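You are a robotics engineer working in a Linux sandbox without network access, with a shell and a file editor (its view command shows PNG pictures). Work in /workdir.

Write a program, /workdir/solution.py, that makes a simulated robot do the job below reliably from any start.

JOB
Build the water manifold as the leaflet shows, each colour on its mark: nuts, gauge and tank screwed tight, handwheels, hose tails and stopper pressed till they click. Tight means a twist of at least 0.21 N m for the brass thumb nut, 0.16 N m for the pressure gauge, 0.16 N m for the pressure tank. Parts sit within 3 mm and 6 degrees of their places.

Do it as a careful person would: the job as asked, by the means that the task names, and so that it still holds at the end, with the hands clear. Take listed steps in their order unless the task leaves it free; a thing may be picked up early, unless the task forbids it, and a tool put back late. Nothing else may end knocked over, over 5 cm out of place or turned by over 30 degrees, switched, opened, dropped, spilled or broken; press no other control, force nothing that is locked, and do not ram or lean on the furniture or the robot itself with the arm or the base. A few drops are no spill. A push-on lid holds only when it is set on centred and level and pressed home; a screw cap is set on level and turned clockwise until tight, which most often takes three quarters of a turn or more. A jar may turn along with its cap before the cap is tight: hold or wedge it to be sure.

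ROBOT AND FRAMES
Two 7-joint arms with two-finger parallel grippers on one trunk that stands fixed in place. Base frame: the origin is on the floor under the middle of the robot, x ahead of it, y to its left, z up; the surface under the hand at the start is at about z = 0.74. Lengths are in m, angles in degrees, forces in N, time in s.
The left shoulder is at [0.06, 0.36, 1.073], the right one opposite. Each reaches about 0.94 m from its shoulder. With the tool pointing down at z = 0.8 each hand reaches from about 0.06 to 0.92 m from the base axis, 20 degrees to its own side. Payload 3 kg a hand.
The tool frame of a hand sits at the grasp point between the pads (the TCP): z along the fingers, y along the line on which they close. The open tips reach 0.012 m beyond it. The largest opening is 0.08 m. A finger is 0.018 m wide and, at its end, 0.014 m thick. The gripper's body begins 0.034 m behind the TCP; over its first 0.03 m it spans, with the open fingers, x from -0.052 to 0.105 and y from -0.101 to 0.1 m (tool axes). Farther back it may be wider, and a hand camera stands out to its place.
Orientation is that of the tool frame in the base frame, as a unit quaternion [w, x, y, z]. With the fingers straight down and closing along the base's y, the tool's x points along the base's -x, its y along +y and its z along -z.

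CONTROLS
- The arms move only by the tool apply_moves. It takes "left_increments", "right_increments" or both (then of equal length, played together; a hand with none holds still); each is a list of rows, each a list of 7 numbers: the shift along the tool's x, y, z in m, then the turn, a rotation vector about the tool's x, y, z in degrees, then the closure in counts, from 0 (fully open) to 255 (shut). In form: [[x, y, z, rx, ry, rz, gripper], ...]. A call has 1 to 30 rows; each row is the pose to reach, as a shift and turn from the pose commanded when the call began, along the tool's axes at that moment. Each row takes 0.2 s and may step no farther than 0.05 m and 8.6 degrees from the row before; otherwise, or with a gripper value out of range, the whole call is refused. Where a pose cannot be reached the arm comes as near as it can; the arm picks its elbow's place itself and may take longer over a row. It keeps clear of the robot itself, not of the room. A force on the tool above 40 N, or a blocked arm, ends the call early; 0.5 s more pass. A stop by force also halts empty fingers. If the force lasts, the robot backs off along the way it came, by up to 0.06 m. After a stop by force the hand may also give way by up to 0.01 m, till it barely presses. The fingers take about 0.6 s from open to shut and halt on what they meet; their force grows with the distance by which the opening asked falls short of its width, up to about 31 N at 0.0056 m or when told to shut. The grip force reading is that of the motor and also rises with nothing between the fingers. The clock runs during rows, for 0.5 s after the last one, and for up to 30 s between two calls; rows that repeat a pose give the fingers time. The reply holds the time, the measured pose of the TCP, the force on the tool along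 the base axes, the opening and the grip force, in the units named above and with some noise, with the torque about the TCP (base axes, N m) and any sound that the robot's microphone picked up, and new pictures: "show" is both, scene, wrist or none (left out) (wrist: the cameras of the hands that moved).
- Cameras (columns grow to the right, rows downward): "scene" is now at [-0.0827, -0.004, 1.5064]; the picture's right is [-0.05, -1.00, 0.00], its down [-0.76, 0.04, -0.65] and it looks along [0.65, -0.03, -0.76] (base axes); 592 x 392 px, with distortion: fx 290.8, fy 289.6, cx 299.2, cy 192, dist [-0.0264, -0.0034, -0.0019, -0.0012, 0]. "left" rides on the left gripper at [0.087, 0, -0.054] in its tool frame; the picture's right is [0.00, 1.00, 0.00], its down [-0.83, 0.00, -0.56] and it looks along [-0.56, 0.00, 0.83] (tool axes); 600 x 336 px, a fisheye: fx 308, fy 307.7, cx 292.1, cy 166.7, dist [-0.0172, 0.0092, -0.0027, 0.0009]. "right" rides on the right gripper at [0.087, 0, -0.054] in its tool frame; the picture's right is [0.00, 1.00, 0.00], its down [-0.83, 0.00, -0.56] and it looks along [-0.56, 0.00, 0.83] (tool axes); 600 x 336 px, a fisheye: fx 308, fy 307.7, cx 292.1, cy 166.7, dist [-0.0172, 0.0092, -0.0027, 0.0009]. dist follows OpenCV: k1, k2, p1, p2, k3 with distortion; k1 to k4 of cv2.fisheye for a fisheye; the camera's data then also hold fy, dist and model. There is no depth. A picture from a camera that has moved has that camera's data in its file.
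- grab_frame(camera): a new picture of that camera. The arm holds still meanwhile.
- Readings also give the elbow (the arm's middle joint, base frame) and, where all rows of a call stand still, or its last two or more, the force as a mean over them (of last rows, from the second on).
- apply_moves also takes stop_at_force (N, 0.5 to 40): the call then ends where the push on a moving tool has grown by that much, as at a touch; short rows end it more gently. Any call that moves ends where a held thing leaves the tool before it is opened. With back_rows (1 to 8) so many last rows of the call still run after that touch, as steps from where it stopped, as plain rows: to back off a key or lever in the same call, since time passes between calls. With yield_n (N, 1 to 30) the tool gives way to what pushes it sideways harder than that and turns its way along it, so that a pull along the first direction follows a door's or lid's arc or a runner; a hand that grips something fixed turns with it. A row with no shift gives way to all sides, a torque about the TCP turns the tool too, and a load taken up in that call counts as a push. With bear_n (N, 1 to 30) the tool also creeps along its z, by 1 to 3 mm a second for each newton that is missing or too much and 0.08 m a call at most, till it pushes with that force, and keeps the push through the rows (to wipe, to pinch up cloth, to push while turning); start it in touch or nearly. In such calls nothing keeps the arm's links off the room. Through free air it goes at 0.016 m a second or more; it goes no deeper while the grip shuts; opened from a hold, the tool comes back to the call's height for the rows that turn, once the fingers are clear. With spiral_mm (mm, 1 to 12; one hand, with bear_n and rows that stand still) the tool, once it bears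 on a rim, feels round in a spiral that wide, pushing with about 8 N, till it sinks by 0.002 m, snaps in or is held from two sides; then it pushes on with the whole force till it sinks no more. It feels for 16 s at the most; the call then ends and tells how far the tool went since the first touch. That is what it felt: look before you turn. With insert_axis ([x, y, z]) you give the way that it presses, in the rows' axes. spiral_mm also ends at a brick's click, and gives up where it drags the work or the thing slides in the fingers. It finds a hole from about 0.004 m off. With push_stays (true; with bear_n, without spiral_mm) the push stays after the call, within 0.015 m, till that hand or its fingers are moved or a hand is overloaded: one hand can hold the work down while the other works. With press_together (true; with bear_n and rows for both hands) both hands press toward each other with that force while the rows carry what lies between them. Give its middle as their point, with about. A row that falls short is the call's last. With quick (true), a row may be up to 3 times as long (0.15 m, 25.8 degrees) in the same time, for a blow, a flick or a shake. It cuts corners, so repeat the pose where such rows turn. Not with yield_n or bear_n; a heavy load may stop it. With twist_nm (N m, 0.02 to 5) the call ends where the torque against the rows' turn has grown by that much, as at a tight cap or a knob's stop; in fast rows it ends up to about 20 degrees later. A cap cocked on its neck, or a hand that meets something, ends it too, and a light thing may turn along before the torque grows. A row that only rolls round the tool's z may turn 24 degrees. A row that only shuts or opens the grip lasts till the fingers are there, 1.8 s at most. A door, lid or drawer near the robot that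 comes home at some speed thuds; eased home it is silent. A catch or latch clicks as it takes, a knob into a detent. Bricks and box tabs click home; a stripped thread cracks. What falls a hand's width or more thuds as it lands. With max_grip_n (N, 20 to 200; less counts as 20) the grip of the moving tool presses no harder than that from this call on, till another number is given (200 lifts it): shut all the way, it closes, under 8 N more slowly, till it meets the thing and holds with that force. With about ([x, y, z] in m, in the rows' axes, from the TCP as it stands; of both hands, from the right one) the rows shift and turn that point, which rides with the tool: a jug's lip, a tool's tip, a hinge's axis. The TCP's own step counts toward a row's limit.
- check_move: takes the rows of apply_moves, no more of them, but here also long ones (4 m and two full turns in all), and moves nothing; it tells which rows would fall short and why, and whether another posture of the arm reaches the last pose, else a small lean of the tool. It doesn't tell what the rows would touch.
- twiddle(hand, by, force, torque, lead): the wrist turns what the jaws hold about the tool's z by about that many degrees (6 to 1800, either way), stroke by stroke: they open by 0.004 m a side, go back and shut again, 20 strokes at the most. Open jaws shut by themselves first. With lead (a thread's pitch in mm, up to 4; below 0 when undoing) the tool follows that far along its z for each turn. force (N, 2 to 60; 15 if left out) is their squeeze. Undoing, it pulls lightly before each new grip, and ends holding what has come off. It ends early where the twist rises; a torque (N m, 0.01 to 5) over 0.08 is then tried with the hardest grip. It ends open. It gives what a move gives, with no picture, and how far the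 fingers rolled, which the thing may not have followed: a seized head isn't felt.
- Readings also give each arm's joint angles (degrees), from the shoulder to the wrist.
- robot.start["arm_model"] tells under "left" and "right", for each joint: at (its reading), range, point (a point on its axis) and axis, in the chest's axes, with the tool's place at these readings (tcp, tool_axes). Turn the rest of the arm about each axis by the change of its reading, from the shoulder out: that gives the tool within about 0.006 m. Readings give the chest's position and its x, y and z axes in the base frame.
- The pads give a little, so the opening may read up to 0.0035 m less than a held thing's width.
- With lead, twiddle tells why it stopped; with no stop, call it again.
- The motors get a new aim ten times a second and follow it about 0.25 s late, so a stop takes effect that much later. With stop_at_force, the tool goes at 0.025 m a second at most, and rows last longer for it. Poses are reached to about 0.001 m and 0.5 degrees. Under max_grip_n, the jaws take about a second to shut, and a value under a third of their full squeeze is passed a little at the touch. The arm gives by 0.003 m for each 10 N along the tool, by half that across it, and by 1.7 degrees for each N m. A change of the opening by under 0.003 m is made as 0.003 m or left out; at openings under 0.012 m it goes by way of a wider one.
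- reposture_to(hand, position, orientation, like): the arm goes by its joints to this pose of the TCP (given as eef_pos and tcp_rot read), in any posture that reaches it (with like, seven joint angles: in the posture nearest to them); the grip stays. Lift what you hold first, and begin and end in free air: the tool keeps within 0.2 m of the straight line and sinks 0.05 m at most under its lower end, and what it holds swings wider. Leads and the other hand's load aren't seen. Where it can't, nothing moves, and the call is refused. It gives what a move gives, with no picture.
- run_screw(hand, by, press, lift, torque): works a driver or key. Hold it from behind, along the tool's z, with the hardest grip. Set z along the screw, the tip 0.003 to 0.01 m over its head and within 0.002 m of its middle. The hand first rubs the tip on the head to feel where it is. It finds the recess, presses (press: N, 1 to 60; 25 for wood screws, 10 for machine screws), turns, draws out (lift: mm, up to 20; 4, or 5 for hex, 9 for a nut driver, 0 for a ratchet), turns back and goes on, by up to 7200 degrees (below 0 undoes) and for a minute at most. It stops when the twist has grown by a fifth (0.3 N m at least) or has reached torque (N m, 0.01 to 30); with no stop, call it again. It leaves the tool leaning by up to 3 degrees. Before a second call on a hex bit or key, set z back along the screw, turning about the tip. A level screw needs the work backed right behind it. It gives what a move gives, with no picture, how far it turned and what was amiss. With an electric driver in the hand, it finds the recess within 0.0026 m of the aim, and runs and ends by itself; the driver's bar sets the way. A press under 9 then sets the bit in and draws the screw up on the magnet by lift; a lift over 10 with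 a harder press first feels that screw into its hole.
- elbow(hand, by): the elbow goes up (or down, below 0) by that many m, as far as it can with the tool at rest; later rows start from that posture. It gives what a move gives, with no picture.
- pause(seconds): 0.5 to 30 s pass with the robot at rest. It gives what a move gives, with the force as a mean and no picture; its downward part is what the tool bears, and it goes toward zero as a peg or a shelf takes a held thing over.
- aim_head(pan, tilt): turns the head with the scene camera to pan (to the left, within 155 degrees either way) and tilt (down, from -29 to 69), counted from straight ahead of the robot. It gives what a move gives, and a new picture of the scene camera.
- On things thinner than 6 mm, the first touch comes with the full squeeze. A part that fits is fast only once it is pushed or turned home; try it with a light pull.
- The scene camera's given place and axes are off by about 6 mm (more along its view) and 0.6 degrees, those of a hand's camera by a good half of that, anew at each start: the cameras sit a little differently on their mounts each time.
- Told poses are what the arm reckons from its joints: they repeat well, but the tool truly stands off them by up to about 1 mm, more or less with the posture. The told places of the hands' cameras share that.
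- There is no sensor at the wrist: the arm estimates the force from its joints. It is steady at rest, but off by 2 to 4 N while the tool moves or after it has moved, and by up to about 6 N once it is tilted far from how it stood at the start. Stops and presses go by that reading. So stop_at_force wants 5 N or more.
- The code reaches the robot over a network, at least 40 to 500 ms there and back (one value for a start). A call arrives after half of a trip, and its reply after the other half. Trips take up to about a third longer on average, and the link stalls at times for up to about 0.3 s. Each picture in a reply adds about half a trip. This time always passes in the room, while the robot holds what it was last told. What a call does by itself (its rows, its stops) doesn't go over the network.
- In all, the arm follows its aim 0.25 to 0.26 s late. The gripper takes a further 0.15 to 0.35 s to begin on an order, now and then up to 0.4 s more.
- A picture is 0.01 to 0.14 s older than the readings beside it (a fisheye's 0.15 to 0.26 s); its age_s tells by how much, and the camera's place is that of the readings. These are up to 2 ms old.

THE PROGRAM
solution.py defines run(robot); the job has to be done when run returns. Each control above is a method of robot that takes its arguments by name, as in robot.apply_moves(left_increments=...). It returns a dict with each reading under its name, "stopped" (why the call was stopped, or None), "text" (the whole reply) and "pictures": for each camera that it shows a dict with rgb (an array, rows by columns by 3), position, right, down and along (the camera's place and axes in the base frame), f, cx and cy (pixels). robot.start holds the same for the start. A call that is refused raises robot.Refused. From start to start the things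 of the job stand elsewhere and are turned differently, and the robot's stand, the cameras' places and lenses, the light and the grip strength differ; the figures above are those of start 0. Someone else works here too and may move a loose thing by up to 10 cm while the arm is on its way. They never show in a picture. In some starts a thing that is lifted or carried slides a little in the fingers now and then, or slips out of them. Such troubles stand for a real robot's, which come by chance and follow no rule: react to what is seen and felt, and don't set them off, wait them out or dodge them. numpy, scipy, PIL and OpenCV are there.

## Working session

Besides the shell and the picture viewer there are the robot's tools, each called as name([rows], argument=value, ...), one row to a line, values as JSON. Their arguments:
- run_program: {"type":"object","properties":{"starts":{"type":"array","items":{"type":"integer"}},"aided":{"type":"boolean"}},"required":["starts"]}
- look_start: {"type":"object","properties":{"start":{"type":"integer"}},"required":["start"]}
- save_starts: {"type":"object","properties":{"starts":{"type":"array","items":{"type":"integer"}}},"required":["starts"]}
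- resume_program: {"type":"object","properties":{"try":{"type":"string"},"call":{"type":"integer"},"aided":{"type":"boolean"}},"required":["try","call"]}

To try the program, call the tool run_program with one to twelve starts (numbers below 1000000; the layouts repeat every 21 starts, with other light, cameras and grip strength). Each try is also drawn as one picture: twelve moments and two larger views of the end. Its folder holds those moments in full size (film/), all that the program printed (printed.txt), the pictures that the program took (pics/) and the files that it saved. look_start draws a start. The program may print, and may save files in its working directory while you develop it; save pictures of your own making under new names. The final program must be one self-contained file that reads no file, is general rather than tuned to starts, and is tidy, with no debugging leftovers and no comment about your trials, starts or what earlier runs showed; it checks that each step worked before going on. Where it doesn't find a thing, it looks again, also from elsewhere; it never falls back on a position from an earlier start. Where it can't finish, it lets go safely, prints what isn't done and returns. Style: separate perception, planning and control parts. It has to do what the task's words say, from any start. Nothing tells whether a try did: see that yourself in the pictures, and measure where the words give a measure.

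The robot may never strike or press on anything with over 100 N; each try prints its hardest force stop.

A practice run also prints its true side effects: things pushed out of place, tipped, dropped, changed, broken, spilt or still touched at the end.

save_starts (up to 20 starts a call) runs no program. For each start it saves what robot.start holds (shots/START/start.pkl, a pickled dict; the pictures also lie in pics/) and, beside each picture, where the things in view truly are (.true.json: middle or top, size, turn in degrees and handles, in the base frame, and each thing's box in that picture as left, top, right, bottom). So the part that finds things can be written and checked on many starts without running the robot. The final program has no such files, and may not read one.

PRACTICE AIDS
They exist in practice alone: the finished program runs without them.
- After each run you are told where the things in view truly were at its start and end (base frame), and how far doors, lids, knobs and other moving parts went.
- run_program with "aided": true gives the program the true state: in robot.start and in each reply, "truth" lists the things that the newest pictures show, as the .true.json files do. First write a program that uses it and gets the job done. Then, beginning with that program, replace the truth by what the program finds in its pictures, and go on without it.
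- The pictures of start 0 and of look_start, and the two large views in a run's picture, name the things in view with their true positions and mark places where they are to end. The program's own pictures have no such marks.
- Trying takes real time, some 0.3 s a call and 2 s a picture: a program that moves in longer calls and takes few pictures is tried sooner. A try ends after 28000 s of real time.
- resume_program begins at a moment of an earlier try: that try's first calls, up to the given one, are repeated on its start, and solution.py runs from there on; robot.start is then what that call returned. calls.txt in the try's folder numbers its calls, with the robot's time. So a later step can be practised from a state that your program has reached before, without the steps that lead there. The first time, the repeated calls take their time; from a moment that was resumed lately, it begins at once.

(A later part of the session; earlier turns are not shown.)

```bash
cd /workdir; wc -l dev/src/*; ls runs | tail -20
```

```text
   18 dev/src/00_head.py
  155 dev/src/10_geometry.py
  239 dev/src/20_shapes.py
  347 dev/src/30_views.py
  311 dev/src/40_scene.py
  409 dev/src/50_planning.py
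  515 dev/src/60_control.py
 1994 total
006_start5
006_start6
006_start7
006_start9
007_start10
007_start13
007_start15
008_start0
009_start0
010_start0
010_start6
011_start0
011_start6
012_start9
013_start1
013_start10
013_start4
014_start1
014_start10
014_start4
```

```bash
cd /workdir; cat dev/src/60_control.py
```

```text
# ======================================================================================
# Control: the hands
# ======================================================================================

class Setback(Exception):
    """An action failed in a way that can be made good. `spot` is where things may have moved."""

    def __init__(self, hand, reason, spot=None):
        super().__init__(reason)
        self.hand, self.spot = hand, spot


class Dropped(Setback):
    """The held part has left the hand."""


class Unfinished(Exception):
    """The job cannot be taken any further."""


class Link:
    """The robot, its newest readings and the number of clicks that it has heard."""

    def __init__(self, robot):
        self.robot, self.reading, self.clicks = robot, robot.start, 0

    def call(self, control, **arguments):
        self.reading = getattr(self.robot, control)(**arguments)
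        sounds = [line for line in self.reading["text"].splitlines() if line.startswith("heard")]
        self.clicks += any("snap" in sound or "click" in sound for sound in sounds)
        log_call(control, arguments, self.reading)  #DBG
        return self.reading["stopped"] or ""


class Hand:
    """One arm with its gripper and camera. Its poses are true ones: the calibration is allowed for."""

    MOST_ROWS = 30

    def __init__(self, side, link):
        start = link.reading
        self.side, self.link, self.load = side, link, None
        self.outward = 1 if side == "left" else -1
        self.chain = Chain(start["arm_model"][side], Pose(start["chest position"], np.transpose(start["chest axes"])))
        self.calibration = Calibration(self.chain)
        self.opening = self.gap
        self.camera = self.told_tool.inverse() @ self.view().told

    def read(self, name):
        return self.link.reading[f"{self.side}_{name}"]

    @property
    def joints(self):
        return np.radians(self.read("joint angles"))

    @property
    def gap(self):
        return self.read("finger_gap")

    @property
    def told_tool(self):
        return Pose(self.read("eef_pos"), Rotation.from_quat(np.roll(self.read("tcp_rot"), -1)).as_matrix())

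    @property
    def tool(self):
        return self.calibration.deflection(self.joints) @ self.told_tool

    @property
    def held(self):
        return Body(self.load.kind, self.tool @ self.load.pose)

    def view(self):
        return View(self.link.reading["pictures"][self.side], self.side, self.joints, self.told_tool, self.gap).calibrate(self.calibration)

    def rows(self, origin, poses):
        rows, previous = [], np.zeros(3)
        for pose in poses:
            rotation = np.degrees(Rotation.from_matrix(origin.R.T @ pose.R).as_rotvec())
            previous = min(rotation, rotation - 360 * unit(rotation), key=lambda vector: norm(vector - previous))
            rows.append([*origin.local(pose.p).tolist(), *previous.tolist(), int(round(255 * (1 - self.opening / WIDEST_OPENING)))])
        return {f"{self.side}_increments": rows}

    def can_follow(self, poses):
        rows = self.rows(self.tool, poses[::-(len(poses) // self.MOST_ROWS + 1)][::-1])
        reply = self.link.robot.check_move(**rows)
        log_check(rows, reply)  #DBG
        return not any("fall short" in key for key in reply)

    def follow(self, poses, show="none", **options):
        """Plays the poses as rows; returns why the robot stopped early, if it did."""
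        origin, stopped = self.tool, ""
        while poses and not stopped:
            batch, poses = poses[:self.MOST_ROWS], poses[self.MOST_ROWS:]
            stopped = self.link.call("apply_moves", **self.rows(origin, batch), show="none" if poses else show, **options)
            origin = batch[-1]
        if self.load and ("left the tool" in stopped or self.gap < 4 * MM):
            lost, self.load = self.held, None
            raise Dropped(self, f"the {lost.kind.name} slipped out of the hand", lost.centre)
        return stopped

    def go(self, poses, **options):
        if self.follow(poses, **options) or not self.tool.is_near(poses[-1], 5 * MM, 3):
            raise Setback(self, "the arm did not get to its pose", self.tool.p)

    def look(self, poses=()):
        """Goes along the poses and takes a picture at rest."""
        poses = list(poses) or [self.tool]
        self.go(poses + poses[-1:] * 2, show="wrist")
        return self.view()

    def settle(self, goal):
        for tolerance in (MM, 0.7 * MM):
            if not self.tool.is_near(goal, tolerance, 0.7):
                self.go(line(self.tool, goal) + [goal])

    def feel(self, goal, force, step):
        """Moves towards the goal until something pushes back with this force; tells whether it did."""
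        return bool(self.follow(line(self.tool, goal, step), stop_at_force=force))

    def feel_for_hole(self):
        self.follow([self.tool] * 2, bear_n=12, spiral_mm=4, insert_axis=(-UP @ self.tool.R).tolist())
        self.relax()

    def relax(self):
        """Ends whatever push the arm keeps up: a stop by force makes it hold the pose that it has."""
        self.feel(self.tool.shifted(2 * MM * UP), 0.5, 0.5 * MM)

    def set_opening(self, opening, **options):
        self.opening = opening
        self.follow([self.tool] * 2, **options)

    def take(self, aim):
        """Shuts on a part at the aim, which the pads centre between them."""
        self.set_opening(0, max_grip_n=200)
        if not -5 * MM < self.gap - aim.load.width < 3 * MM:
            self.set_opening(aim.opening)
            raise Setback(self, f"the fingers missed the {aim.load.kind.name}", aim.tool.p)
        self.load = replace(aim.load, pose=aim.load.pose.shifted(self.tool.local(aim.tool.p) * [1, 0, 1]))

    def let_go(self, opening, distance):
        self.load, self.opening = None, opening
        self.go([self.tool] * 2 + line(self.tool, self.tool.backed(distance), 20 * MM))

    def roll(self, degrees, opening, **options):
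        """Sets the fingers, then rolls the tool about its z; returns how far it rolled."""
        start, before, self.opening = self.tool, self.joints, opening
        angles = np.linspace(0, degrees, int(np.ceil(abs(degrees) / ROW_ROLL)) + 1)
        stopped = self.follow([start] + [start.turned(turn(start.z, angle)) for angle in angles], **options)
        return self.chain.roll_range(before)[1] - self.chain.roll_range(self.joints)[1] if stopped else degrees

    def tighten(self, torque, pitch):
        """Turns what lies between the fingers clockwise; tells whether its twist rose to the torque."""
        stopped = self.link.call("twiddle", hand=self.side, by=180, force=25, torque=torque, lead=pitch / MM)
        self.opening = self.gap
        return "rose to the torque" in stopped


# ======================================================================================
# Control: the job
# ======================================================================================

class Assembler:
    """Takes each part through the actions that its state calls for, and makes setbacks good."""

    MOST_ACTIONS, MOST_SURVEYS = 24, 4

    def __init__(self, robot):
        self.link = Link(robot)
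        self.hands = [Hand(side, self.link) for side in SIDES]
        self.scene = self.planner = self.aim = None
        self.done, self.turned, self.clicks_before, self.surveys = [], {}, 0, 0

    def build(self):
        self.survey()
        for slot in SLOTS:
            if slot not in self.done:  #DBG
                checkpoint(self, slot)  #DBG
            if slot not in self.done:
                self.install(slot)

    def install(self, slot):
        self.planner.start_afresh()
        for _ in range(self.MOST_ACTIONS):
            try:
                if slot not in self.scene.filled:
                    self.advance(slot)
                elif self.finish(slot):
                    self.done.append(slot)
                    return
            except Setback as setback:
                self.recover(setback)
        raise Unfinished(f"the {slot} did not go home")

    def advance(self, slot):
        hand = next((hand for hand in self.hands if hand.load), None)
        if hand is None:
            self.fetch(slot.kind)
        elif hand.load.kind is slot.kind and (aim := self.planner.seating(hand, hand.load)):
            self.seat(aim, slot)
        elif hand.load.kind is slot.kind and (aims := self.planner.hand_over(hand, hand.load)):
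            self.hand_over(*aims)
        else:
            self.set_down(hand)

    def recover(self, setback):
        count_setback(setback)  #DBG
        hand = setback.hand
        if self.aim and not isinstance(setback, Dropped):
            self.planner.refuse(self.aim)
        self.aim = None
        try:
            hand.follow(line(hand.tool, hand.tool.shifted(0.05 * UP) if hand.load else hand.tool.backed(0.05), 15 * MM))
            if setback.spot is not None:
                self.search(setback.spot)
        except Setback as second:
            say("SETBACK in recovery", second)  #DBG
            if isinstance(second, Dropped):
                self.recover(second)

    # ---- Moving about

    def travel(self, hand, goal, alone=True, then=()):
        """The rows to a goal, checked with the robot; the other hand first makes room unless both are needed."""
        if alone:
            self.park(self.hands[1 - self.hands.index(hand)])
        poses = route(hand, goal, self.scene and Obstacles(self.scene))
        if poses is None or not hand.can_follow([*poses, *then]):
            raise Setback(hand, "the arm cannot get there")
        return poses

    def park(self, hand):
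        goal = parking_pose(hand)
        if not hand.tool.is_near(goal, 0.02, 10):
            hand.go(self.travel(hand, goal, alone=False))

    def hover(self, aim, goal):
        """Takes the hand to a pose short of its aim and returns its view from there."""
        self.aim = aim
        say("aim", describe(aim))  #DBG
        view = aim.hand.look(self.travel(aim.hand, goal, then=[aim.tool]))
        keep(self, view, aim)  #DBG
        return view

    # ---- Looking

    def views_from(self, hand, poses):
        views = []
        for pose in poses:
            try:
                views.append(hand.look(self.travel(hand, pose)))
            except Setback as setback:
                say("SETBACK in looking", setback)  #DBG
                if isinstance(setback, Dropped):
                    raise
        return views

    def survey(self):
        """Looks over the whole bench and finds everything anew; the first time it also calibrates the cameras."""
        while self.surveys < self.MOST_SURVEYS:
            overviews = [view for hand in self.hands for view in self.views_from(hand, [overview_pose(hand, self.surveys)])]
            self.surveys += 1
            block = find_block(overviews)
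            if block is None:
                continue
            views = [view for hand in self.hands[::-1] for view in self.views_from(hand, survey_poses(hand, block))]
            if self.take_in(views, block):
                return
        raise Unfinished("the bench does not show what is needed")

    def take_in(self, views, block):
        close = [view for view in views if norm(view.pose.p - block.p) < 0.36]
        if self.scene:
            fit = fit_marks(self.scene, block, close, FLAT)
        else:
            fit = calibrate({hand.side: hand.calibration for hand in self.hands}, close, block)
        say("survey agreement", round(fit.agreement, 2), fit.body.pose.p, heading(fit.body.pose.x))  #DBG
        views = [view.calibrate(self.hands[SIDES.index(view.side)].calibration) for view in views]
        block = fit.body.pose
        board = fit.agreement > 0.5 and find_board(views, block)
        leaflet = board and find_leaflet(views, board)
        if not leaflet:
            return False
        self.scene = Scene(block, board, leaflet, self.scene.filled if self.scene else [])
        self.planner = Planner(self.scene, self.hands)
        find_parts(self.scene, views)
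        keep_survey(self, views)  #DBG
        return True

    def search(self, spot):
        """Looks round a spot from two sides and brings the scene up to date."""
        spot = np.r_[spot[:2], BOARD_TOP]
        views = [view for aim in self.planner.lookouts(spot) for view in self.views_from(aim.hand, [aim.tool])]
        if views:
            if not follow_block(self.scene, views) and norm(spot - self.scene.block.p) < 0.2:
                return self.survey()
            forget_moved(self.scene, views)
            find_parts(self.scene, views)
            keep_survey(self, views)  #DBG

    # ---- Handling

    def fetch(self, kind):
        aim = self.planner.fetch(kind)
        if aim is None:
            return self.survey()
        hand, wanted = aim.hand, aim.body.kind is kind
        hand.opening = aim.opening
        view = self.hover(aim, aim.tool.backed(HOVER))
        body = confirm(aim.body, view, self.scene)
        self.scene.loose.remove(aim.body)
        if body is None:
            self.aim = None
            raise Setback(hand, f"the {aim.body.kind.name} has moved", aim.body.centre)
        self.scene.loose.append(body)
        if moved := forget_moved(self.scene, [view]):
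            self.aim = None
            raise Setback(hand, f"the {moved[0].kind.name} has moved", moved[0].centre)
        if aim := self.planner.grip(body, wanted=wanted):
            self.pick_up(aim)

    def pick_up(self, aim):
        self.aim, hand = aim, aim.hand
        say("pick", describe(aim))  #DBG
        hand.opening = aim.opening
        hand.go(self.travel(hand, aim.tool.backed(HOVER), then=[aim.tool]) + [aim.tool.backed(0.045)] * 2)
        self.reach_in(aim)
        self.scene.loose.remove(aim.body)
        hand.go(line(hand.tool, hand.tool.shifted(0.03 * UP), 8 * MM))

    @staticmethod
    def reach_in(aim):
        hand = aim.hand
        if not hand.feel(aim.tool, 9, 5 * MM):
            hand.settle(aim.tool)
        elif not hand.tool.is_near(aim.tool, 3 * MM, 3):
            raise Setback(hand, "the hand met something", aim.tool.p)
        hand.take(aim)

    def hand_over(self, give, take):
        giver, taker = give.hand, take.hand
        views = [self.hover(give, give.tool)]
        self.aim, taker.opening = take, take.opening
        views.append(taker.look(self.travel(taker, take.tool.backed(HOVER), alone=False, then=[take.tool])))
        keep(self, views[-1], take)  #DBG
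        giver.load = see_load(giver.load, views)
        take = replace(take, tool=giver.held.pose @ take.load.pose.inverse())
        taker.go(line(taker.tool, take.tool.backed(0.05)) + [take.tool.backed(0.05)])
        self.reach_in(take)
        giver.let_go(give.opening, HOVER)

    def set_down(self, hand):
        aim = self.planner.resting_place(hand, hand.load)
        if aim is None:
            raise Unfinished(f"there is no free place for the {hand.load.kind.name}")
        hand.load = see_load(hand.load, [self.hover(aim, aim.tool.shifted(0.03 * UP))])
        goal = aim.body.pose @ hand.load.pose.inverse()
        hand.go(line(hand.tool, goal.shifted(0.012 * UP)))
        hand.feel(goal.shifted(-8 * MM * UP), 5, 1.5 * MM)
        self.scene.loose.append(hand.held)
        hand.let_go(aim.opening, 0.05)

    def seat(self, aim, slot):
        hand, kind = aim.hand, slot.kind
        self.clicks_before, self.turned[slot] = self.link.clicks, 0
        view = self.hover(aim, aim.tool.shifted((kind.touch - kind.entered + 15 * MM) * UP))
        for attempt in range(3):
            self.line_up(hand, slot, view)
            for force in (7, 13):
                if not self.has_entered(hand, slot):
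                    hand.feel(self.holding(hand, slot, kind.entered - 6 * MM), force, 2 * MM)
            if not self.has_entered(hand, slot):
                keep(self, hand.look(), aim)  #DBG
                hand.feel_for_hole()
            if self.has_entered(hand, slot) and (not kind.is_tippy or self.start_thread(hand, slot)):
                self.scene.filled.append(slot)
                return hand.let_go(aim.opening, 0.035)
            view = hand.look(line(hand.tool, hand.tool.shifted((self.height_of(hand, slot) < kind.touch + 20 * MM) * 0.012 * UP)))
        raise Setback(hand, f"the {kind.name} did not go in")

    def line_up(self, hand, slot, view):
        """Brings the held part just over its slot, by where the view shows the two."""
        for _ in range(3):
            hand.load = see_load(hand.load, [view])
            if not follow_block(self.scene, [view], [hand.held]):
                self.aim = None
                raise Setback(hand, "the block has moved", self.scene.block.p)
            goal = self.holding(hand, slot, slot.kind.touch + 4 * MM)
            if hand.tool.is_near(goal.shifted((hand.tool.p[2] - goal.p[2]) * UP), 3 * MM, 0.3 if slot.kind is PLATE else 3):
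                break
            view = hand.look(line(hand.tool, goal.shifted(4 * MM * UP)))
            keep(self, view, self.aim)  #DBG
        hand.settle(goal)

    def holding(self, hand, slot, height):
        """The pose of the hand that holds its part upright over the slot, with the foot at this height."""
        place, part = slot.pose(self.scene.block, height), hand.held.pose
        if slot.kind is PLATE:
            axes = place.R @ turn(UP, 180 * (part.x @ place.x < 0))
        else:
            axes = swing(part.z, UP) @ part.R
        return Pose(place.p, axes) @ hand.load.pose.inverse()

    def height_of(self, hand, slot):
        return hand.held.pose.p[2] - self.scene.block.p[2]

    def has_entered(self, hand, slot):
        kind = slot.kind
        say("height %.1f entered %.1f off" % (self.height_of(hand, slot) / MM, kind.entered / MM), (hand.held.pose.p - slot.pose(self.scene.block, 0).p)[:2] / MM)  #DBG
        return self.height_of(hand, slot) < kind.entered + np.clip((kind.touch - kind.entered) / 2, 1.5 * MM, 4 * MM)

    def start_thread(self, hand, slot):
        """Screws the held part in by a first stroke; tells whether it then holds against a light pull."""
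        start, axis = hand.tool, hand.held.pose.p
        hand.follow([start.turned(turn(-UP, angle), axis).shifted(-(0.7 * MM + slot.kind.pitch * angle / 360) * UP)
                     for angle in np.linspace(0, FIRST_STROKE, int(FIRST_STROKE / ROW_TURN) + 2)[1:]], twist_nm=TWIST_GUARD)
        self.turned[slot] = FIRST_STROKE
        rest = hand.tool
        holds = hand.feel(rest.shifted(5 * MM * UP), 5, MM)
        if holds:
            hand.go([rest])
        return holds

    # ---- Making fast

    def finish(self, slot):
        """Presses or screws home a part that is in its slot; tells whether it then sits as it should."""
        kind = slot.kind
        height, width, _ = kind.grips[0] if kind.turns else (0, 0, 0)
        tcp, opening = (height + 2) * MM, opening_for(width * MM, 10 * MM)
        if not kind.turns:
            tcp, opening = kind.length + FINGER_REACH, 0
        aim = self.planner.over(slot, kind.seated + tcp, opening)
        if aim is None:
            raise Unfinished(f"no hand gets at the {slot}")
        aim.hand.opening = opening
        proud = self.inspect(slot, self.hover(aim, aim.tool.backed(0.05)))
        if kind.turns:
            tight = self.screw(aim.hand, slot, tcp, opening)
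            return self.inspect(slot, aim.hand.look(line(aim.hand.tool, aim.hand.tool.backed(0.05)))) < SEAT_TOLERANCE and tight
        if kind.clicks:
            return self.press(aim.hand, slot, tcp, (34, 38))
        return proud < SEAT_TOLERANCE or self.press(aim.hand, slot, tcp, (14,))

    def inspect(self, slot, view):
        """How far the part stands proud of its seat; a part that is not there is looked for."""
        follow_block(self.scene, [view])
        proud = height_in_slot(slot, [view], self.scene)
        keep(self, view, self.aim)  #DBG
        if proud is None:
            return 0  #DBG
            self.scene.filled.remove(slot)
            raise Setback(self.aim.hand, f"the {slot.kind.name} is not in its place", slot.pose(self.scene.block, 0).p)
        return proud

    def press(self, hand, slot, tcp, forces):
        """Presses with the shut fingertips until the part clicks; tells whether it did or else feels seated."""
        seat = Pose(slot.pose(self.scene.block, slot.kind.seated + tcp).p, hand.tool.R)
        hand.go(line(hand.tool, seat.backed(0.014)))
        hand.feel(seat.backed(-4 * MM), 6, 2 * MM)
        say("press from %.1f" % ((hand.tool.p[2] - seat.p[2]) / MM))  #DBG
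        for force in forces:
            if self.link.clicks == self.clicks_before or not slot.kind.clicks:
                hand.feel(seat.backed(-0.016), force, MM)
                say("press to %.1f" % ((hand.tool.p[2] - seat.p[2]) / MM), self.link.clicks - self.clicks_before)  #DBG
        proud = hand.tool.p[2] - seat.p[2]
        hand.go(line(hand.tool, seat.backed(0.025)))
        return self.link.clicks > self.clicks_before or proud < (0.5 * MM if slot.kind.clicks else SEAT_TOLERANCE)

    def screw(self, hand, slot, tcp, opening):
        """Runs the part down its thread in long strokes, then tightens it; tells whether it took the torque."""
        kind = slot.kind
        while True:
            to_go = 360 * kind.turns - 60 - self.turned[slot]
            hand.roll(hand.chain.roll_range(hand.joints)[0], opening)
            height = max(kind.entered - kind.pitch * self.turned[slot] / 360, kind.seated)
            goal = Pose(slot.pose(self.scene.block, height + tcp).p, tool_axes(spin_of(hand.tool.R)))
            if not hand.tool.is_near(goal, 5 * MM, 5):
                hand.go(line(hand.tool, goal.backed(0.03)))
                if hand.feel(goal, 9, 5 * MM):
                    raise Setback(hand, f"the fingers met the {kind.name}")
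            hand.settle(goal)
            if to_go < 30:
                break
            stroke = min(to_go, hand.chain.roll_range(hand.joints)[1])
            rolled = hand.roll(stroke, 0, twist_nm=TWIST_GUARD, max_grip_n=20)
            self.turned[slot] += rolled if rolled == stroke else to_go
        return any(hand.tighten(kind.torque + margin, kind.pitch) for margin in (0.06, 0.06, 0.06, 0.04, 0.02))

    # ---- Leaving

    def leave(self):
        """Puts down what is still held and takes both hands clear of the work."""
        for hand in self.hands:
            for action in (self.set_down, self.park) if hand.load else (self.park,):
                try:
                    action(hand)
                except (Setback, Unfinished) as trouble:
                    print(f"The {hand.side} hand could not get clear: {trouble}.")


SEAT_TOLERANCE, TWIST_GUARD = 2.5 * MM, 0.35


def run(robot):
    assembler = Assembler(robot)
    assembler = resume(assembler, robot)  #DBG
    try:
        assembler.build()
    except (Unfinished, Setback, robot.Refused) as trouble:
        print(f"Stopped: {trouble}.")
    assembler.leave()
    left = [str(slot) for slot in SLOTS if slot not in assembler.done]
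    print("Not done: " + "; ".join(left) + "." if left else "The manifold is built.")
```

```bash
cd /workdir; cat dev/src/00_head.py dev/src/10_geometry.py dev/src/20_shapes.py
```

```text
"""Builds the water manifold with two arms and their wrist cameras.

The file has five parts: geometry, the shapes of the kit, perception, planning and control.
Lengths are in metres and angles in degrees unless a name says otherwise.
"""
import itertools
from dataclasses import dataclass, replace
from functools import cache, cached_property

import cv2
import numpy as np
from scipy.linalg import block_diag
from scipy.spatial.distance import cdist
from scipy.spatial.transform import Rotation
from scipy.special import expit

MM = 0.001
SIDES = ("left", "right")


# ======================================================================================
# Geometry
# ======================================================================================

AHEAD, LEFT, UP = np.eye(3)


def norm(vectors):
    return np.linalg.norm(vectors, axis=-1)


def unit(vectors):
    vectors = np.asarray(vectors, float)
    return vectors / (norm(vectors)[..., None] + 1e-12)


def wrap(degrees):
    return (degrees + 180) % 360 - 180


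def angle_between(a, b):
    return np.degrees(np.arccos(np.clip(np.dot(unit(a), unit(b)), -1, 1)))


def heading(vector):
    return np.degrees(np.arctan2(vector[..., 1], vector[..., 0]))


def spun(rotation_vector):
    return Rotation.from_rotvec(rotation_vector).as_matrix()


def turn(axis, degrees):
    return spun(unit(axis) * np.radians(degrees))


def swing(a, b):
    """The shortest rotation that takes direction a to direction b."""
    axis = np.cross(a, b)
    if norm(axis) < 1e-9:
        axis = np.cross(a, LEFT if abs(a[1]) < 0.9 else AHEAD)
    return turn(axis, angle_between(a, b))


def axes_from(z, y):
    """Axes with the given z, and a y as near to the given one as can be."""
    z = unit(z)
    x = unit(np.cross(y, z))
    return np.column_stack([x, np.cross(z, x), z])


def tool_axes(spin=0.0, pointing=-UP):
    """Axes of a tool that points down, is spun about the vertical and then swung to `pointing`."""
    return swing(-UP, pointing) @ turn(UP, spin) @ np.diag([-1.0, 1, -1])


def spin_of(axes):
    return heading(-swing(axes[:, 2], -UP) @ axes[:, 0])


class Pose:
    """A position p and axes R (as columns)."""

    def __init__(self, p=(0, 0, 0), R=np.eye(3)):
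        self.p, self.R = np.array(p, float), np.array(R, float)
        self.x, self.y, self.z = self.R.T

    def __matmul__(self, other):
        return Pose(self.p + self.R @ other.p, self.R @ other.R)

    def inverse(self):
        return Pose(-self.p @ self.R, self.R.T)

    def apply(self, points):
        return np.asarray(points) @ self.R.T + self.p

    def local(self, points):
        return (np.asarray(points) - self.p) @ self.R

    def shifted(self, vector):
        return Pose(self.p + vector, self.R)

    def turned(self, rotation, about=None):
        about = self.p if about is None else about
        return Pose(about + rotation @ (self.p - about), rotation @ self.R)

    def backed(self, distance):
        return self.shifted(-distance * self.z)

    def is_near(self, other, distance, degrees):
        return norm(self.p - other.p) < distance and np.trace(self.R.T @ other.R) > 1 + 2 * np.cos(np.radians(degrees))


def flat_pose(position, yaw):
    return Pose(position, turn(UP, yaw))


class Chain:
    """Kinematics of one arm, from the model that the robot gives."""

    MARGINS = np.radians([(5, -5), (5, -5), (5, -5), (23, 5), (12, -12), (6, -6), (16, -16)])

    def __init__(self, model, chest):
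        self.rest = np.radians(model["at"])
        self.limits = np.radians(model["range"]) + self.MARGINS
        self.points = chest.apply(model["point"])
        self.axes = unit(np.array(model["axis"]) @ chest.R.T)
        self.tool = chest @ Pose(model["tcp"], np.transpose(model["tool_axes"]))
        self.shoulder = self.points[0]

    def forward(self, joints):
        """Tool position, tool axes, joint axes and joint points for rows of joint angles (rad)."""
        R, t = np.tile(np.eye(3), (len(joints), 1, 1)), np.zeros((len(joints), 3))
        axes, points = [], []
        for axis, point, change in zip(self.axes, self.points, (joints - self.rest).T):
            axes.append(R @ axis)
            points.append(R @ point + t)
            Q = spun(axes[-1] * change[:, None])
            R, t = Q @ R, np.einsum("nij,nj->ni", Q, t - points[-1]) + points[-1]
        return R @ self.tool.p + t, R @ self.tool.R, np.stack(axes, 1), np.stack(points, 1)

    def solve(self, poses):
        """Elbow-up joint angles for each pose, and whether they lie safely within the limits."""
        goal_p, goal_R = np.array([pose.p for pose in poses]), np.array([pose.R for pose in poses])
        joints, free = np.tile(self.rest, (len(poses), 1)), [0, 1, 3, 4, 5]
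        joints[:, 2] = 0
        joints[:, 0] = self.axes[0, 2] * np.radians(heading(goal_p - 0.2 * goal_R[..., 2] - self.shoulder))
        for _ in range(14):
            p, R, axes, points = self.forward(joints)
            miss = np.hstack([goal_p - p, 0.2 * (goal_R[..., 2] - R[..., 2])])
            J = np.concatenate([np.cross(axes, p[:, None] - points), 0.2 * np.cross(axes, R[:, None, :, 2])], 2)[:, free]
            step = np.linalg.solve(J @ J.transpose(0, 2, 1) + 2e-4 * np.eye(5), J @ miss[..., None])[..., 0]
            joints[:, free] += step / np.maximum(1, 2 * np.abs(step).max(1, keepdims=True))
        roll = np.arctan2((np.cross(R[..., 0], goal_R[..., 0]) * axes[:, 6]).sum(1), (R[..., 0] * goal_R[..., 0]).sum(1))
        middle = self.limits[6].mean()
        joints[:, 6] = middle + np.radians(wrap(np.degrees(joints[:, 6] + roll - middle)))
        inside = (joints > self.limits[:, 0]) & (joints < self.limits[:, 1])
        return joints, inside.all(1) & (norm(miss) < 3 * MM)

    def spin_change(self, joints, start, goal):
        """The tool's spin from its present pose to a goal, the way round that the wrist's range allows."""
        senses = np.array([self.axes[0, 2], -np.sign(self.axes[6] @ self.tool.z)])
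        rough = np.degrees(senses @ (self.solve([goal])[0][0] - joints)[[0, 6]] + self.axes[0, 2] * -joints[2])
        return rough + wrap(spin_of(goal.R) - spin_of(start.R) - rough)

    def roll_range(self, joints):
        """How far the wrist can still roll the tool about its z: backwards (negative) and forwards."""
        return np.sort(np.degrees(self.limits[6] - joints[6]) * np.sign(self.axes[6] @ self.tool.z))

    def deflection(self, joints, offsets):
        """How far small offsets of the joints carry the tool from its told pose."""
        _, _, axes, points = self.forward(joints[None])
        return Pose(offsets @ np.cross(points[0], axes[0]), spun(offsets @ axes[0]))


# ======================================================================================
# Shapes of the kit, the bench and the hand (tables in mm)
# ======================================================================================

RED, BLUE, BRASS, BLACK, PALE, GREY, WOOD, BENCH, HOLE = range(9)


@dataclass
class Solid:
    """A convex piece of one colour: the points that span it, and points all over its surface."""
    colour: int
    corners: np.ndarray
    skin: np.ndarray

    @cached_property
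    def bounds(self):
        return self.corners.min(0), self.corners.max(0)


def circle(radius, height, count):
    angles = np.arange(count) * 2 * np.pi / count
    return np.column_stack([radius * np.cos(angles), radius * np.sin(angles), np.full(count, height)])


def lathe(colour, *profile, at=(0, 0)):
    """A turned piece from (height, radius) pairs."""
    edge = np.array([(profile[0][0], 0), *profile, (profile[-1][0], 0)], float)
    stations = np.vstack([np.linspace(a, b, int(norm(b - a) / 4) + 1, endpoint=False) for a, b in zip(edge, edge[1:])])
    skin = np.vstack([circle(radius, height, int(1.6 * radius) + 1) for height, radius in stations])
    corners = np.vstack([circle(radius, height, 32) for height, radius in profile])
    return Solid(colour, (corners + [*at, 0]) * MM, (skin + [*at, 0]) * MM)


def cuboid(colour, *spans, spacing=5):
    grid = np.array(list(itertools.product(*(np.linspace(a, b, int((b - a) / spacing) + 2) for a, b in spans))))
    outside = ((grid == grid.min(0)) | (grid == grid.max(0))).any(1)
    return Solid(colour, np.array(list(itertools.product(*spans))) * MM, grid[outside] * MM)


@dataclass(eq=False)
class Kind:
    """One sort of part. Its z runs along its axis, from the foot that goes on or into the block."""
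    name: str
    solids: list
    count: int = 1
    rests: tuple = (0,)        # the tilts at which it rests on a level top
    leans: tuple = ()          # tilts at which it may lean on something
    grips: tuple = ()          # (height of the TCP, width, angles between the hand and the axis)
    end_grip: tuple = ()       # (height of the TCP, width, distance off the axis) to take it by its ends
    touch: float = 0.0         # height of its foot over the block where it can first meet something
    entered: float = 0.0       # height of its foot once it is on or in, before it is pressed or screwed
    seated: float = 0.0        # height of its foot in the end
    clicks: bool = False
    turns: float = 0.0
    torque: float = 0.0

    @cached_property
    def skin(self):
        return np.vstack([solid.skin for solid in self.solids])

    @cached_property
    def length(self):
        return self.skin[:, 2].max()

    @cached_property
    def middle(self):
        return (self.skin.min(0) + self.skin.max(0)) / 2

    @cached_property
    def radius(self):
        return norm(self.skin - self.middle).max()

    @cached_property
    def colours(self):
        return sorted({solid.colour for solid in self.solids})

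    @property
    def is_tippy(self):
        """Whether it has to be screwed in some way before it stands by itself."""
        return self.touch - self.entered < 5 * MM

    @property
    def pitch(self):
        return (self.entered - self.seated) / self.turns

    @cached_property
    def installed(self):
        """What shows of it above the block."""
        solids = [solid for solid in self.solids if solid.bounds[1][2] > 1 * MM - self.seated]
        return replace(self, solids=solids)


@dataclass(eq=False)
class Body:
    kind: Kind
    pose: Pose
    views: tuple = ()          # the views that show it in this pose

    @property
    def centre(self):
        return self.pose.apply(self.kind.middle)

    @property
    def tilt(self):
        return angle_between(self.pose.z, UP)

    @cached_property
    def skin(self):
        return self.pose.apply(self.kind.skin)


ALONG, ACROSS, REVERSED = (0, 25, 45), (90, 70, 110, 130), (180, 155)


def cartridge(name, colour):
    return Kind(f"{name} cartridge", [
        lathe(BRASS, (0, 10.5), (0.8, 11.3), (24, 11.3)), lathe(colour, (24, 14.9), (31.5, 14.9)),
        lathe(BRASS, (31.5, 5.7), (51, 5.7)), lathe(BRASS, (51, 4), (60.5, 4))],
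        count=2, rests=(0, 81), leans=(60, 100), grips=((45, 11.4, ALONG), (12, 22.6, ACROSS)), end_grip=(30, 60.5, 0),
        entered=-24 * MM, seated=-24 * MM)


def hose_tail(name, colour, count):
    return Kind(f"{name} hose tail", [
        lathe(colour, (0, 4.5), (1.5, 5.8), (24.3, 5.8)), lathe(colour, (24.3, 10.2), (37.8, 10.2)),
        lathe(colour, (37.8, 4.7), (62, 4.7)), *(lathe(colour, (foot, 5.9), (foot + 7, 4.8)) for foot in (41, 48, 55))],
        count=count, rests=(0, 90, 180), leans=(70, 110), end_grip=(31, 62, 0),
        grips=((51, 11.5, ALONG), (12, 11.6, ACROSS + REVERSED), (25, 20.4, ACROSS), (34, 20.4, ACROSS)),
        entered=-22.7 * MM, seated=-24 * MM, clicks=True)


def handwheel(name, colour):
    return Kind(f"{name} handwheel", [
        lathe(colour, (0, 15.2), (3, 16.7), (12, 16.7), (14.5, 15.1)), lathe(PALE, (14.5, 6.7), (15, 6.7))],
        count=2, rests=(0, 180), leans=(35, 90, 145), grips=((13, 33.4, ALONG), (7, 33.4, (135,)), (1.5, 33.4, REVERSED)),
        touch=37 * MM, entered=29.3 * MM, seated=28 * MM, clicks=True)


THREAD = lathe(BRASS, (0, 4.7), (1, 5.7), (12, 5.7))
CARTRIDGES = {RED: cartridge("red", RED), BLUE: cartridge("blue", BLUE)}
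HANDWHEELS = {RED: handwheel("red", RED), BLUE: handwheel("blue", BLUE)}
STOPPER = Kind("blanking stopper", [lathe(BLACK, (0, 4.3), (2, 5.8), (24.3, 5.8)), lathe(BLACK, (24.3, 10.3), (37.7, 10.3))],
               rests=(0, 79, 180), leans=(100,), end_grip=(19, 37.7, 0),
               grips=((38, 20.6, ALONG), (11, 11.6, ACROSS + REVERSED), (31, 20.6, ACROSS)),
               entered=-22.7 * MM, seated=-24 * MM, clicks=True)
TAILS = {RED: hose_tail("red", RED, 1), BLUE: hose_tail("blue", BLUE, 2), BLACK: STOPPER}
NUT = Kind("thumb nut", [lathe(BLACK, (0, 3), (0.1, 3)), lathe(BRASS, (0.1, 7), (6.2, 7)),
                         lathe(BRASS, (6.2, 14.3), (15.3, 14.3)), lathe(BLACK, (15.3, 3), (15.4, 3))],
           count=2, rests=(0, 180), leans=(35, 90, 145), grips=((15, 28.6, ALONG), (9, 28.6, (135,)), (2, 28.6, REVERSED)),
           touch=30 * MM, entered=19.3 * MM, seated=13 * MM, turns=6.0, torque=0.21)
GAUGE = Kind("pressure gauge", [THREAD, lathe(BRASS, (12, 8.4), (31.4, 8.4)), lathe(BLACK, (31.4, 20.6), (49.5, 20.6)),
                                lathe(PALE, (49.5, 19.2), (50, 19.2))],
             rests=(0, 65, 90, 180), end_grip=(25, 50, 0),
             grips=((47, 41.2, ALONG), (19, 16.8, ACROSS), (15, 16.8, ACROSS + REVERSED)),
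             entered=-2.5 * MM, seated=-8 * MM, turns=3.5, torque=0.16)
TANK = Kind("pressure tank", [
    THREAD, lathe(BRASS, (12, 9), (32, 9)), lathe(BLACK, (101, 3.8), (111.6, 3.8)),
    lathe(BRASS, (32, 11), (36, 19), (40, 23.6), (44, 25.1), (89, 25.1), (93, 23.6), (97, 19), (101, 11))],
    rests=(0, 90), leans=(75,), grips=((85, 50.2, ALONG), (55, 50.2, ACROSS)), end_grip=(66.5, 69, 22),
    entered=-2.5 * MM, seated=-8 * MM, turns=3.5, torque=0.16)
ROUND_PARTS = [*CARTRIDGES.values(), *TAILS.values(), *HANDWHEELS.values(), NUT, GAUGE, TANK]

PORT_XS, END_X, VALVE_ROW, TAIL_ROW = (-78, -26, 26, 78), 134, -30, 30
VALVE_MARKS, TAIL_MARKS = (BLUE, BLUE, RED, RED), (BLUE, BLUE, RED, BLACK)
PLATE = Kind("keeper plate", [cuboid(GREY, (-149, 149), (-16, 16), (0, 5)),
                              *(lathe(HOLE, (5, 8), (5.1, 8), at=(x, 0)) for x in PORT_XS),
                              *(lathe(HOLE, (5, 4), (5.1, 4), at=(x, 0)) for x in (-END_X, END_X))],
             touch=37 * MM, entered=8 * MM, seated=8 * MM)


def mark(colour, radius, x, y):
    return lathe(colour, (0, radius), (0.1, radius), at=(x, y))


# The block's origin lies on its top, amid the coloured marks.
MARKS = Kind("marks", [*(mark(colour, 17.5, x, VALVE_ROW) for x, colour in zip(PORT_XS, VALVE_MARKS)),
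                       *(mark(colour, 13, x, TAIL_ROW) for x, colour in zip(PORT_XS, TAIL_MARKS)),
                       *(mark(BRASS, 10.4, x, TAIL_ROW) for x in (-END_X, END_X))])
BLOCK = Kind("block", [
    cuboid(WOOD, (-173, 173), (-72, 68), (-50, -38)), cuboid(PALE, (-158, 158), (-60, 56), (-38, 0)),
    cuboid(BLUE, (-184, -158), (-7, 7), (-27, -13)), cuboid(RED, (158, 184), (-7, 7), (-27, -13)), *MARKS.solids,
    *(lathe(BRASS, (0, 7), (8, 7), at=(x, VALVE_ROW)) for x in (-END_X, END_X)),
    *(lathe(GREY, (8, 3), (30, 3), at=(x, VALVE_ROW)) for x in (-END_X, END_X))])
BLOCK_HEIGHT, BOARD_HEIGHT, BENCH_HEIGHT = 50 * MM, 9 * MM, 0.74

# The board's origin lies amid its top; it carries ring holders and two cradles for the plate.
BOARD = Kind("board", [cuboid(WOOD, (-420, 420), (-165, 165), (-0.1, 0), spacing=1000)])
BOARD_RIM = Kind("rim", [*(cuboid(WOOD, (-420, 420), (y, y), (-9, 0)) for y in (-165, 165)),
                         *(cuboid(WOOD, (x, x), (-165, 165), (-9, 0)) for x in (-420, 420))])
HOLDERS = Kind("holders", [
    *(lathe(WOOD, (0, radius), (height, radius), at=(side * x, y)) for side in (-1, 1) for x, y, radius, height in (
        (250, -125, 12, 12), (325, -125, 12, 12), (250, 20, 17.5, 8), (325, 20, 17.5, 8), (270, 115, 18, 12))),
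    *(cuboid(WOOD, (x - 5, x + 5), (-137, -93), (0, 10)) for x in (-104, 104))])

# The leaflet's origin lies amid its lower edge, with y up the sheet.
LEAFLET = Kind("leaflet", [cuboid(GREY, (-210, 210), (0, 300), (-1, 0))])
LEAFLET_SLOPE = 62


@dataclass(eq=False)
class Slot:
    """The place of a part on the block."""
    kind: Kind
    x: float
    y: float

    def pose(self, block, height):
        return block @ Pose([self.x * MM, self.y * MM, height])

    def __str__(self):
        return f"{self.kind.name} at {self.x:+} mm along the block"


# The parts in the order that the leaflet gives.
SLOTS = [*(Slot(CARTRIDGES[colour], x, VALVE_ROW) for x, colour in zip(PORT_XS, VALVE_MARKS)),
         Slot(PLATE, 0, VALVE_ROW), Slot(NUT, -END_X, VALVE_ROW), Slot(NUT, END_X, VALVE_ROW),
         *(Slot(TAILS[colour], x, TAIL_ROW) for x, colour in zip(PORT_XS, TAIL_MARKS)),
         *(Slot(HANDWHEELS[colour], x, VALVE_ROW) for x, colour in zip(PORT_XS, VALVE_MARKS)),
         Slot(GAUGE, -END_X, TAIL_ROW), Slot(TANK, END_X, TAIL_ROW)]


def hand_boxes(gap):
    """The hand as boxes in the tool frame: the fingers, then palm, housing, camera, stalk and wrist."""
    h = gap / 2 / MM
    finger = [((-9, 9), (h, h + 14), (-34, 12)), ((-10, 10), (h, h + 19), (-34, -6)), ((-11, 11), (h, h + 26), (-34, -16))]
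    mirrored = [(x, (-y[1], -y[0]), z) for x, y, z in finger]
    body = [((-18, 18), (-101, 101), (-60, -34)), ((-23, 23), (-102, 102), (-100, -60)), ((-27, 27), (-70, 70), (-100, -40)),
            ((-53, -25), (-20, 20), (-82, -38)), ((70, 118), (-20, 20), (-85, -41)), ((25, 75), (-12, 12), (-100, -60)),
            ((-60, 60), (-60, 60), (-290, -100))]
    return np.array(finger + mirrored + body) * MM


FINGER_BOXES, FINGER_REACH, WIDEST_OPENING = 6, 12 * MM, 80 * MM


def box_corners(boxes):
    return boxes[:, [0, 1, 2], np.array(list(itertools.product((0, 1), repeat=3)))]
```

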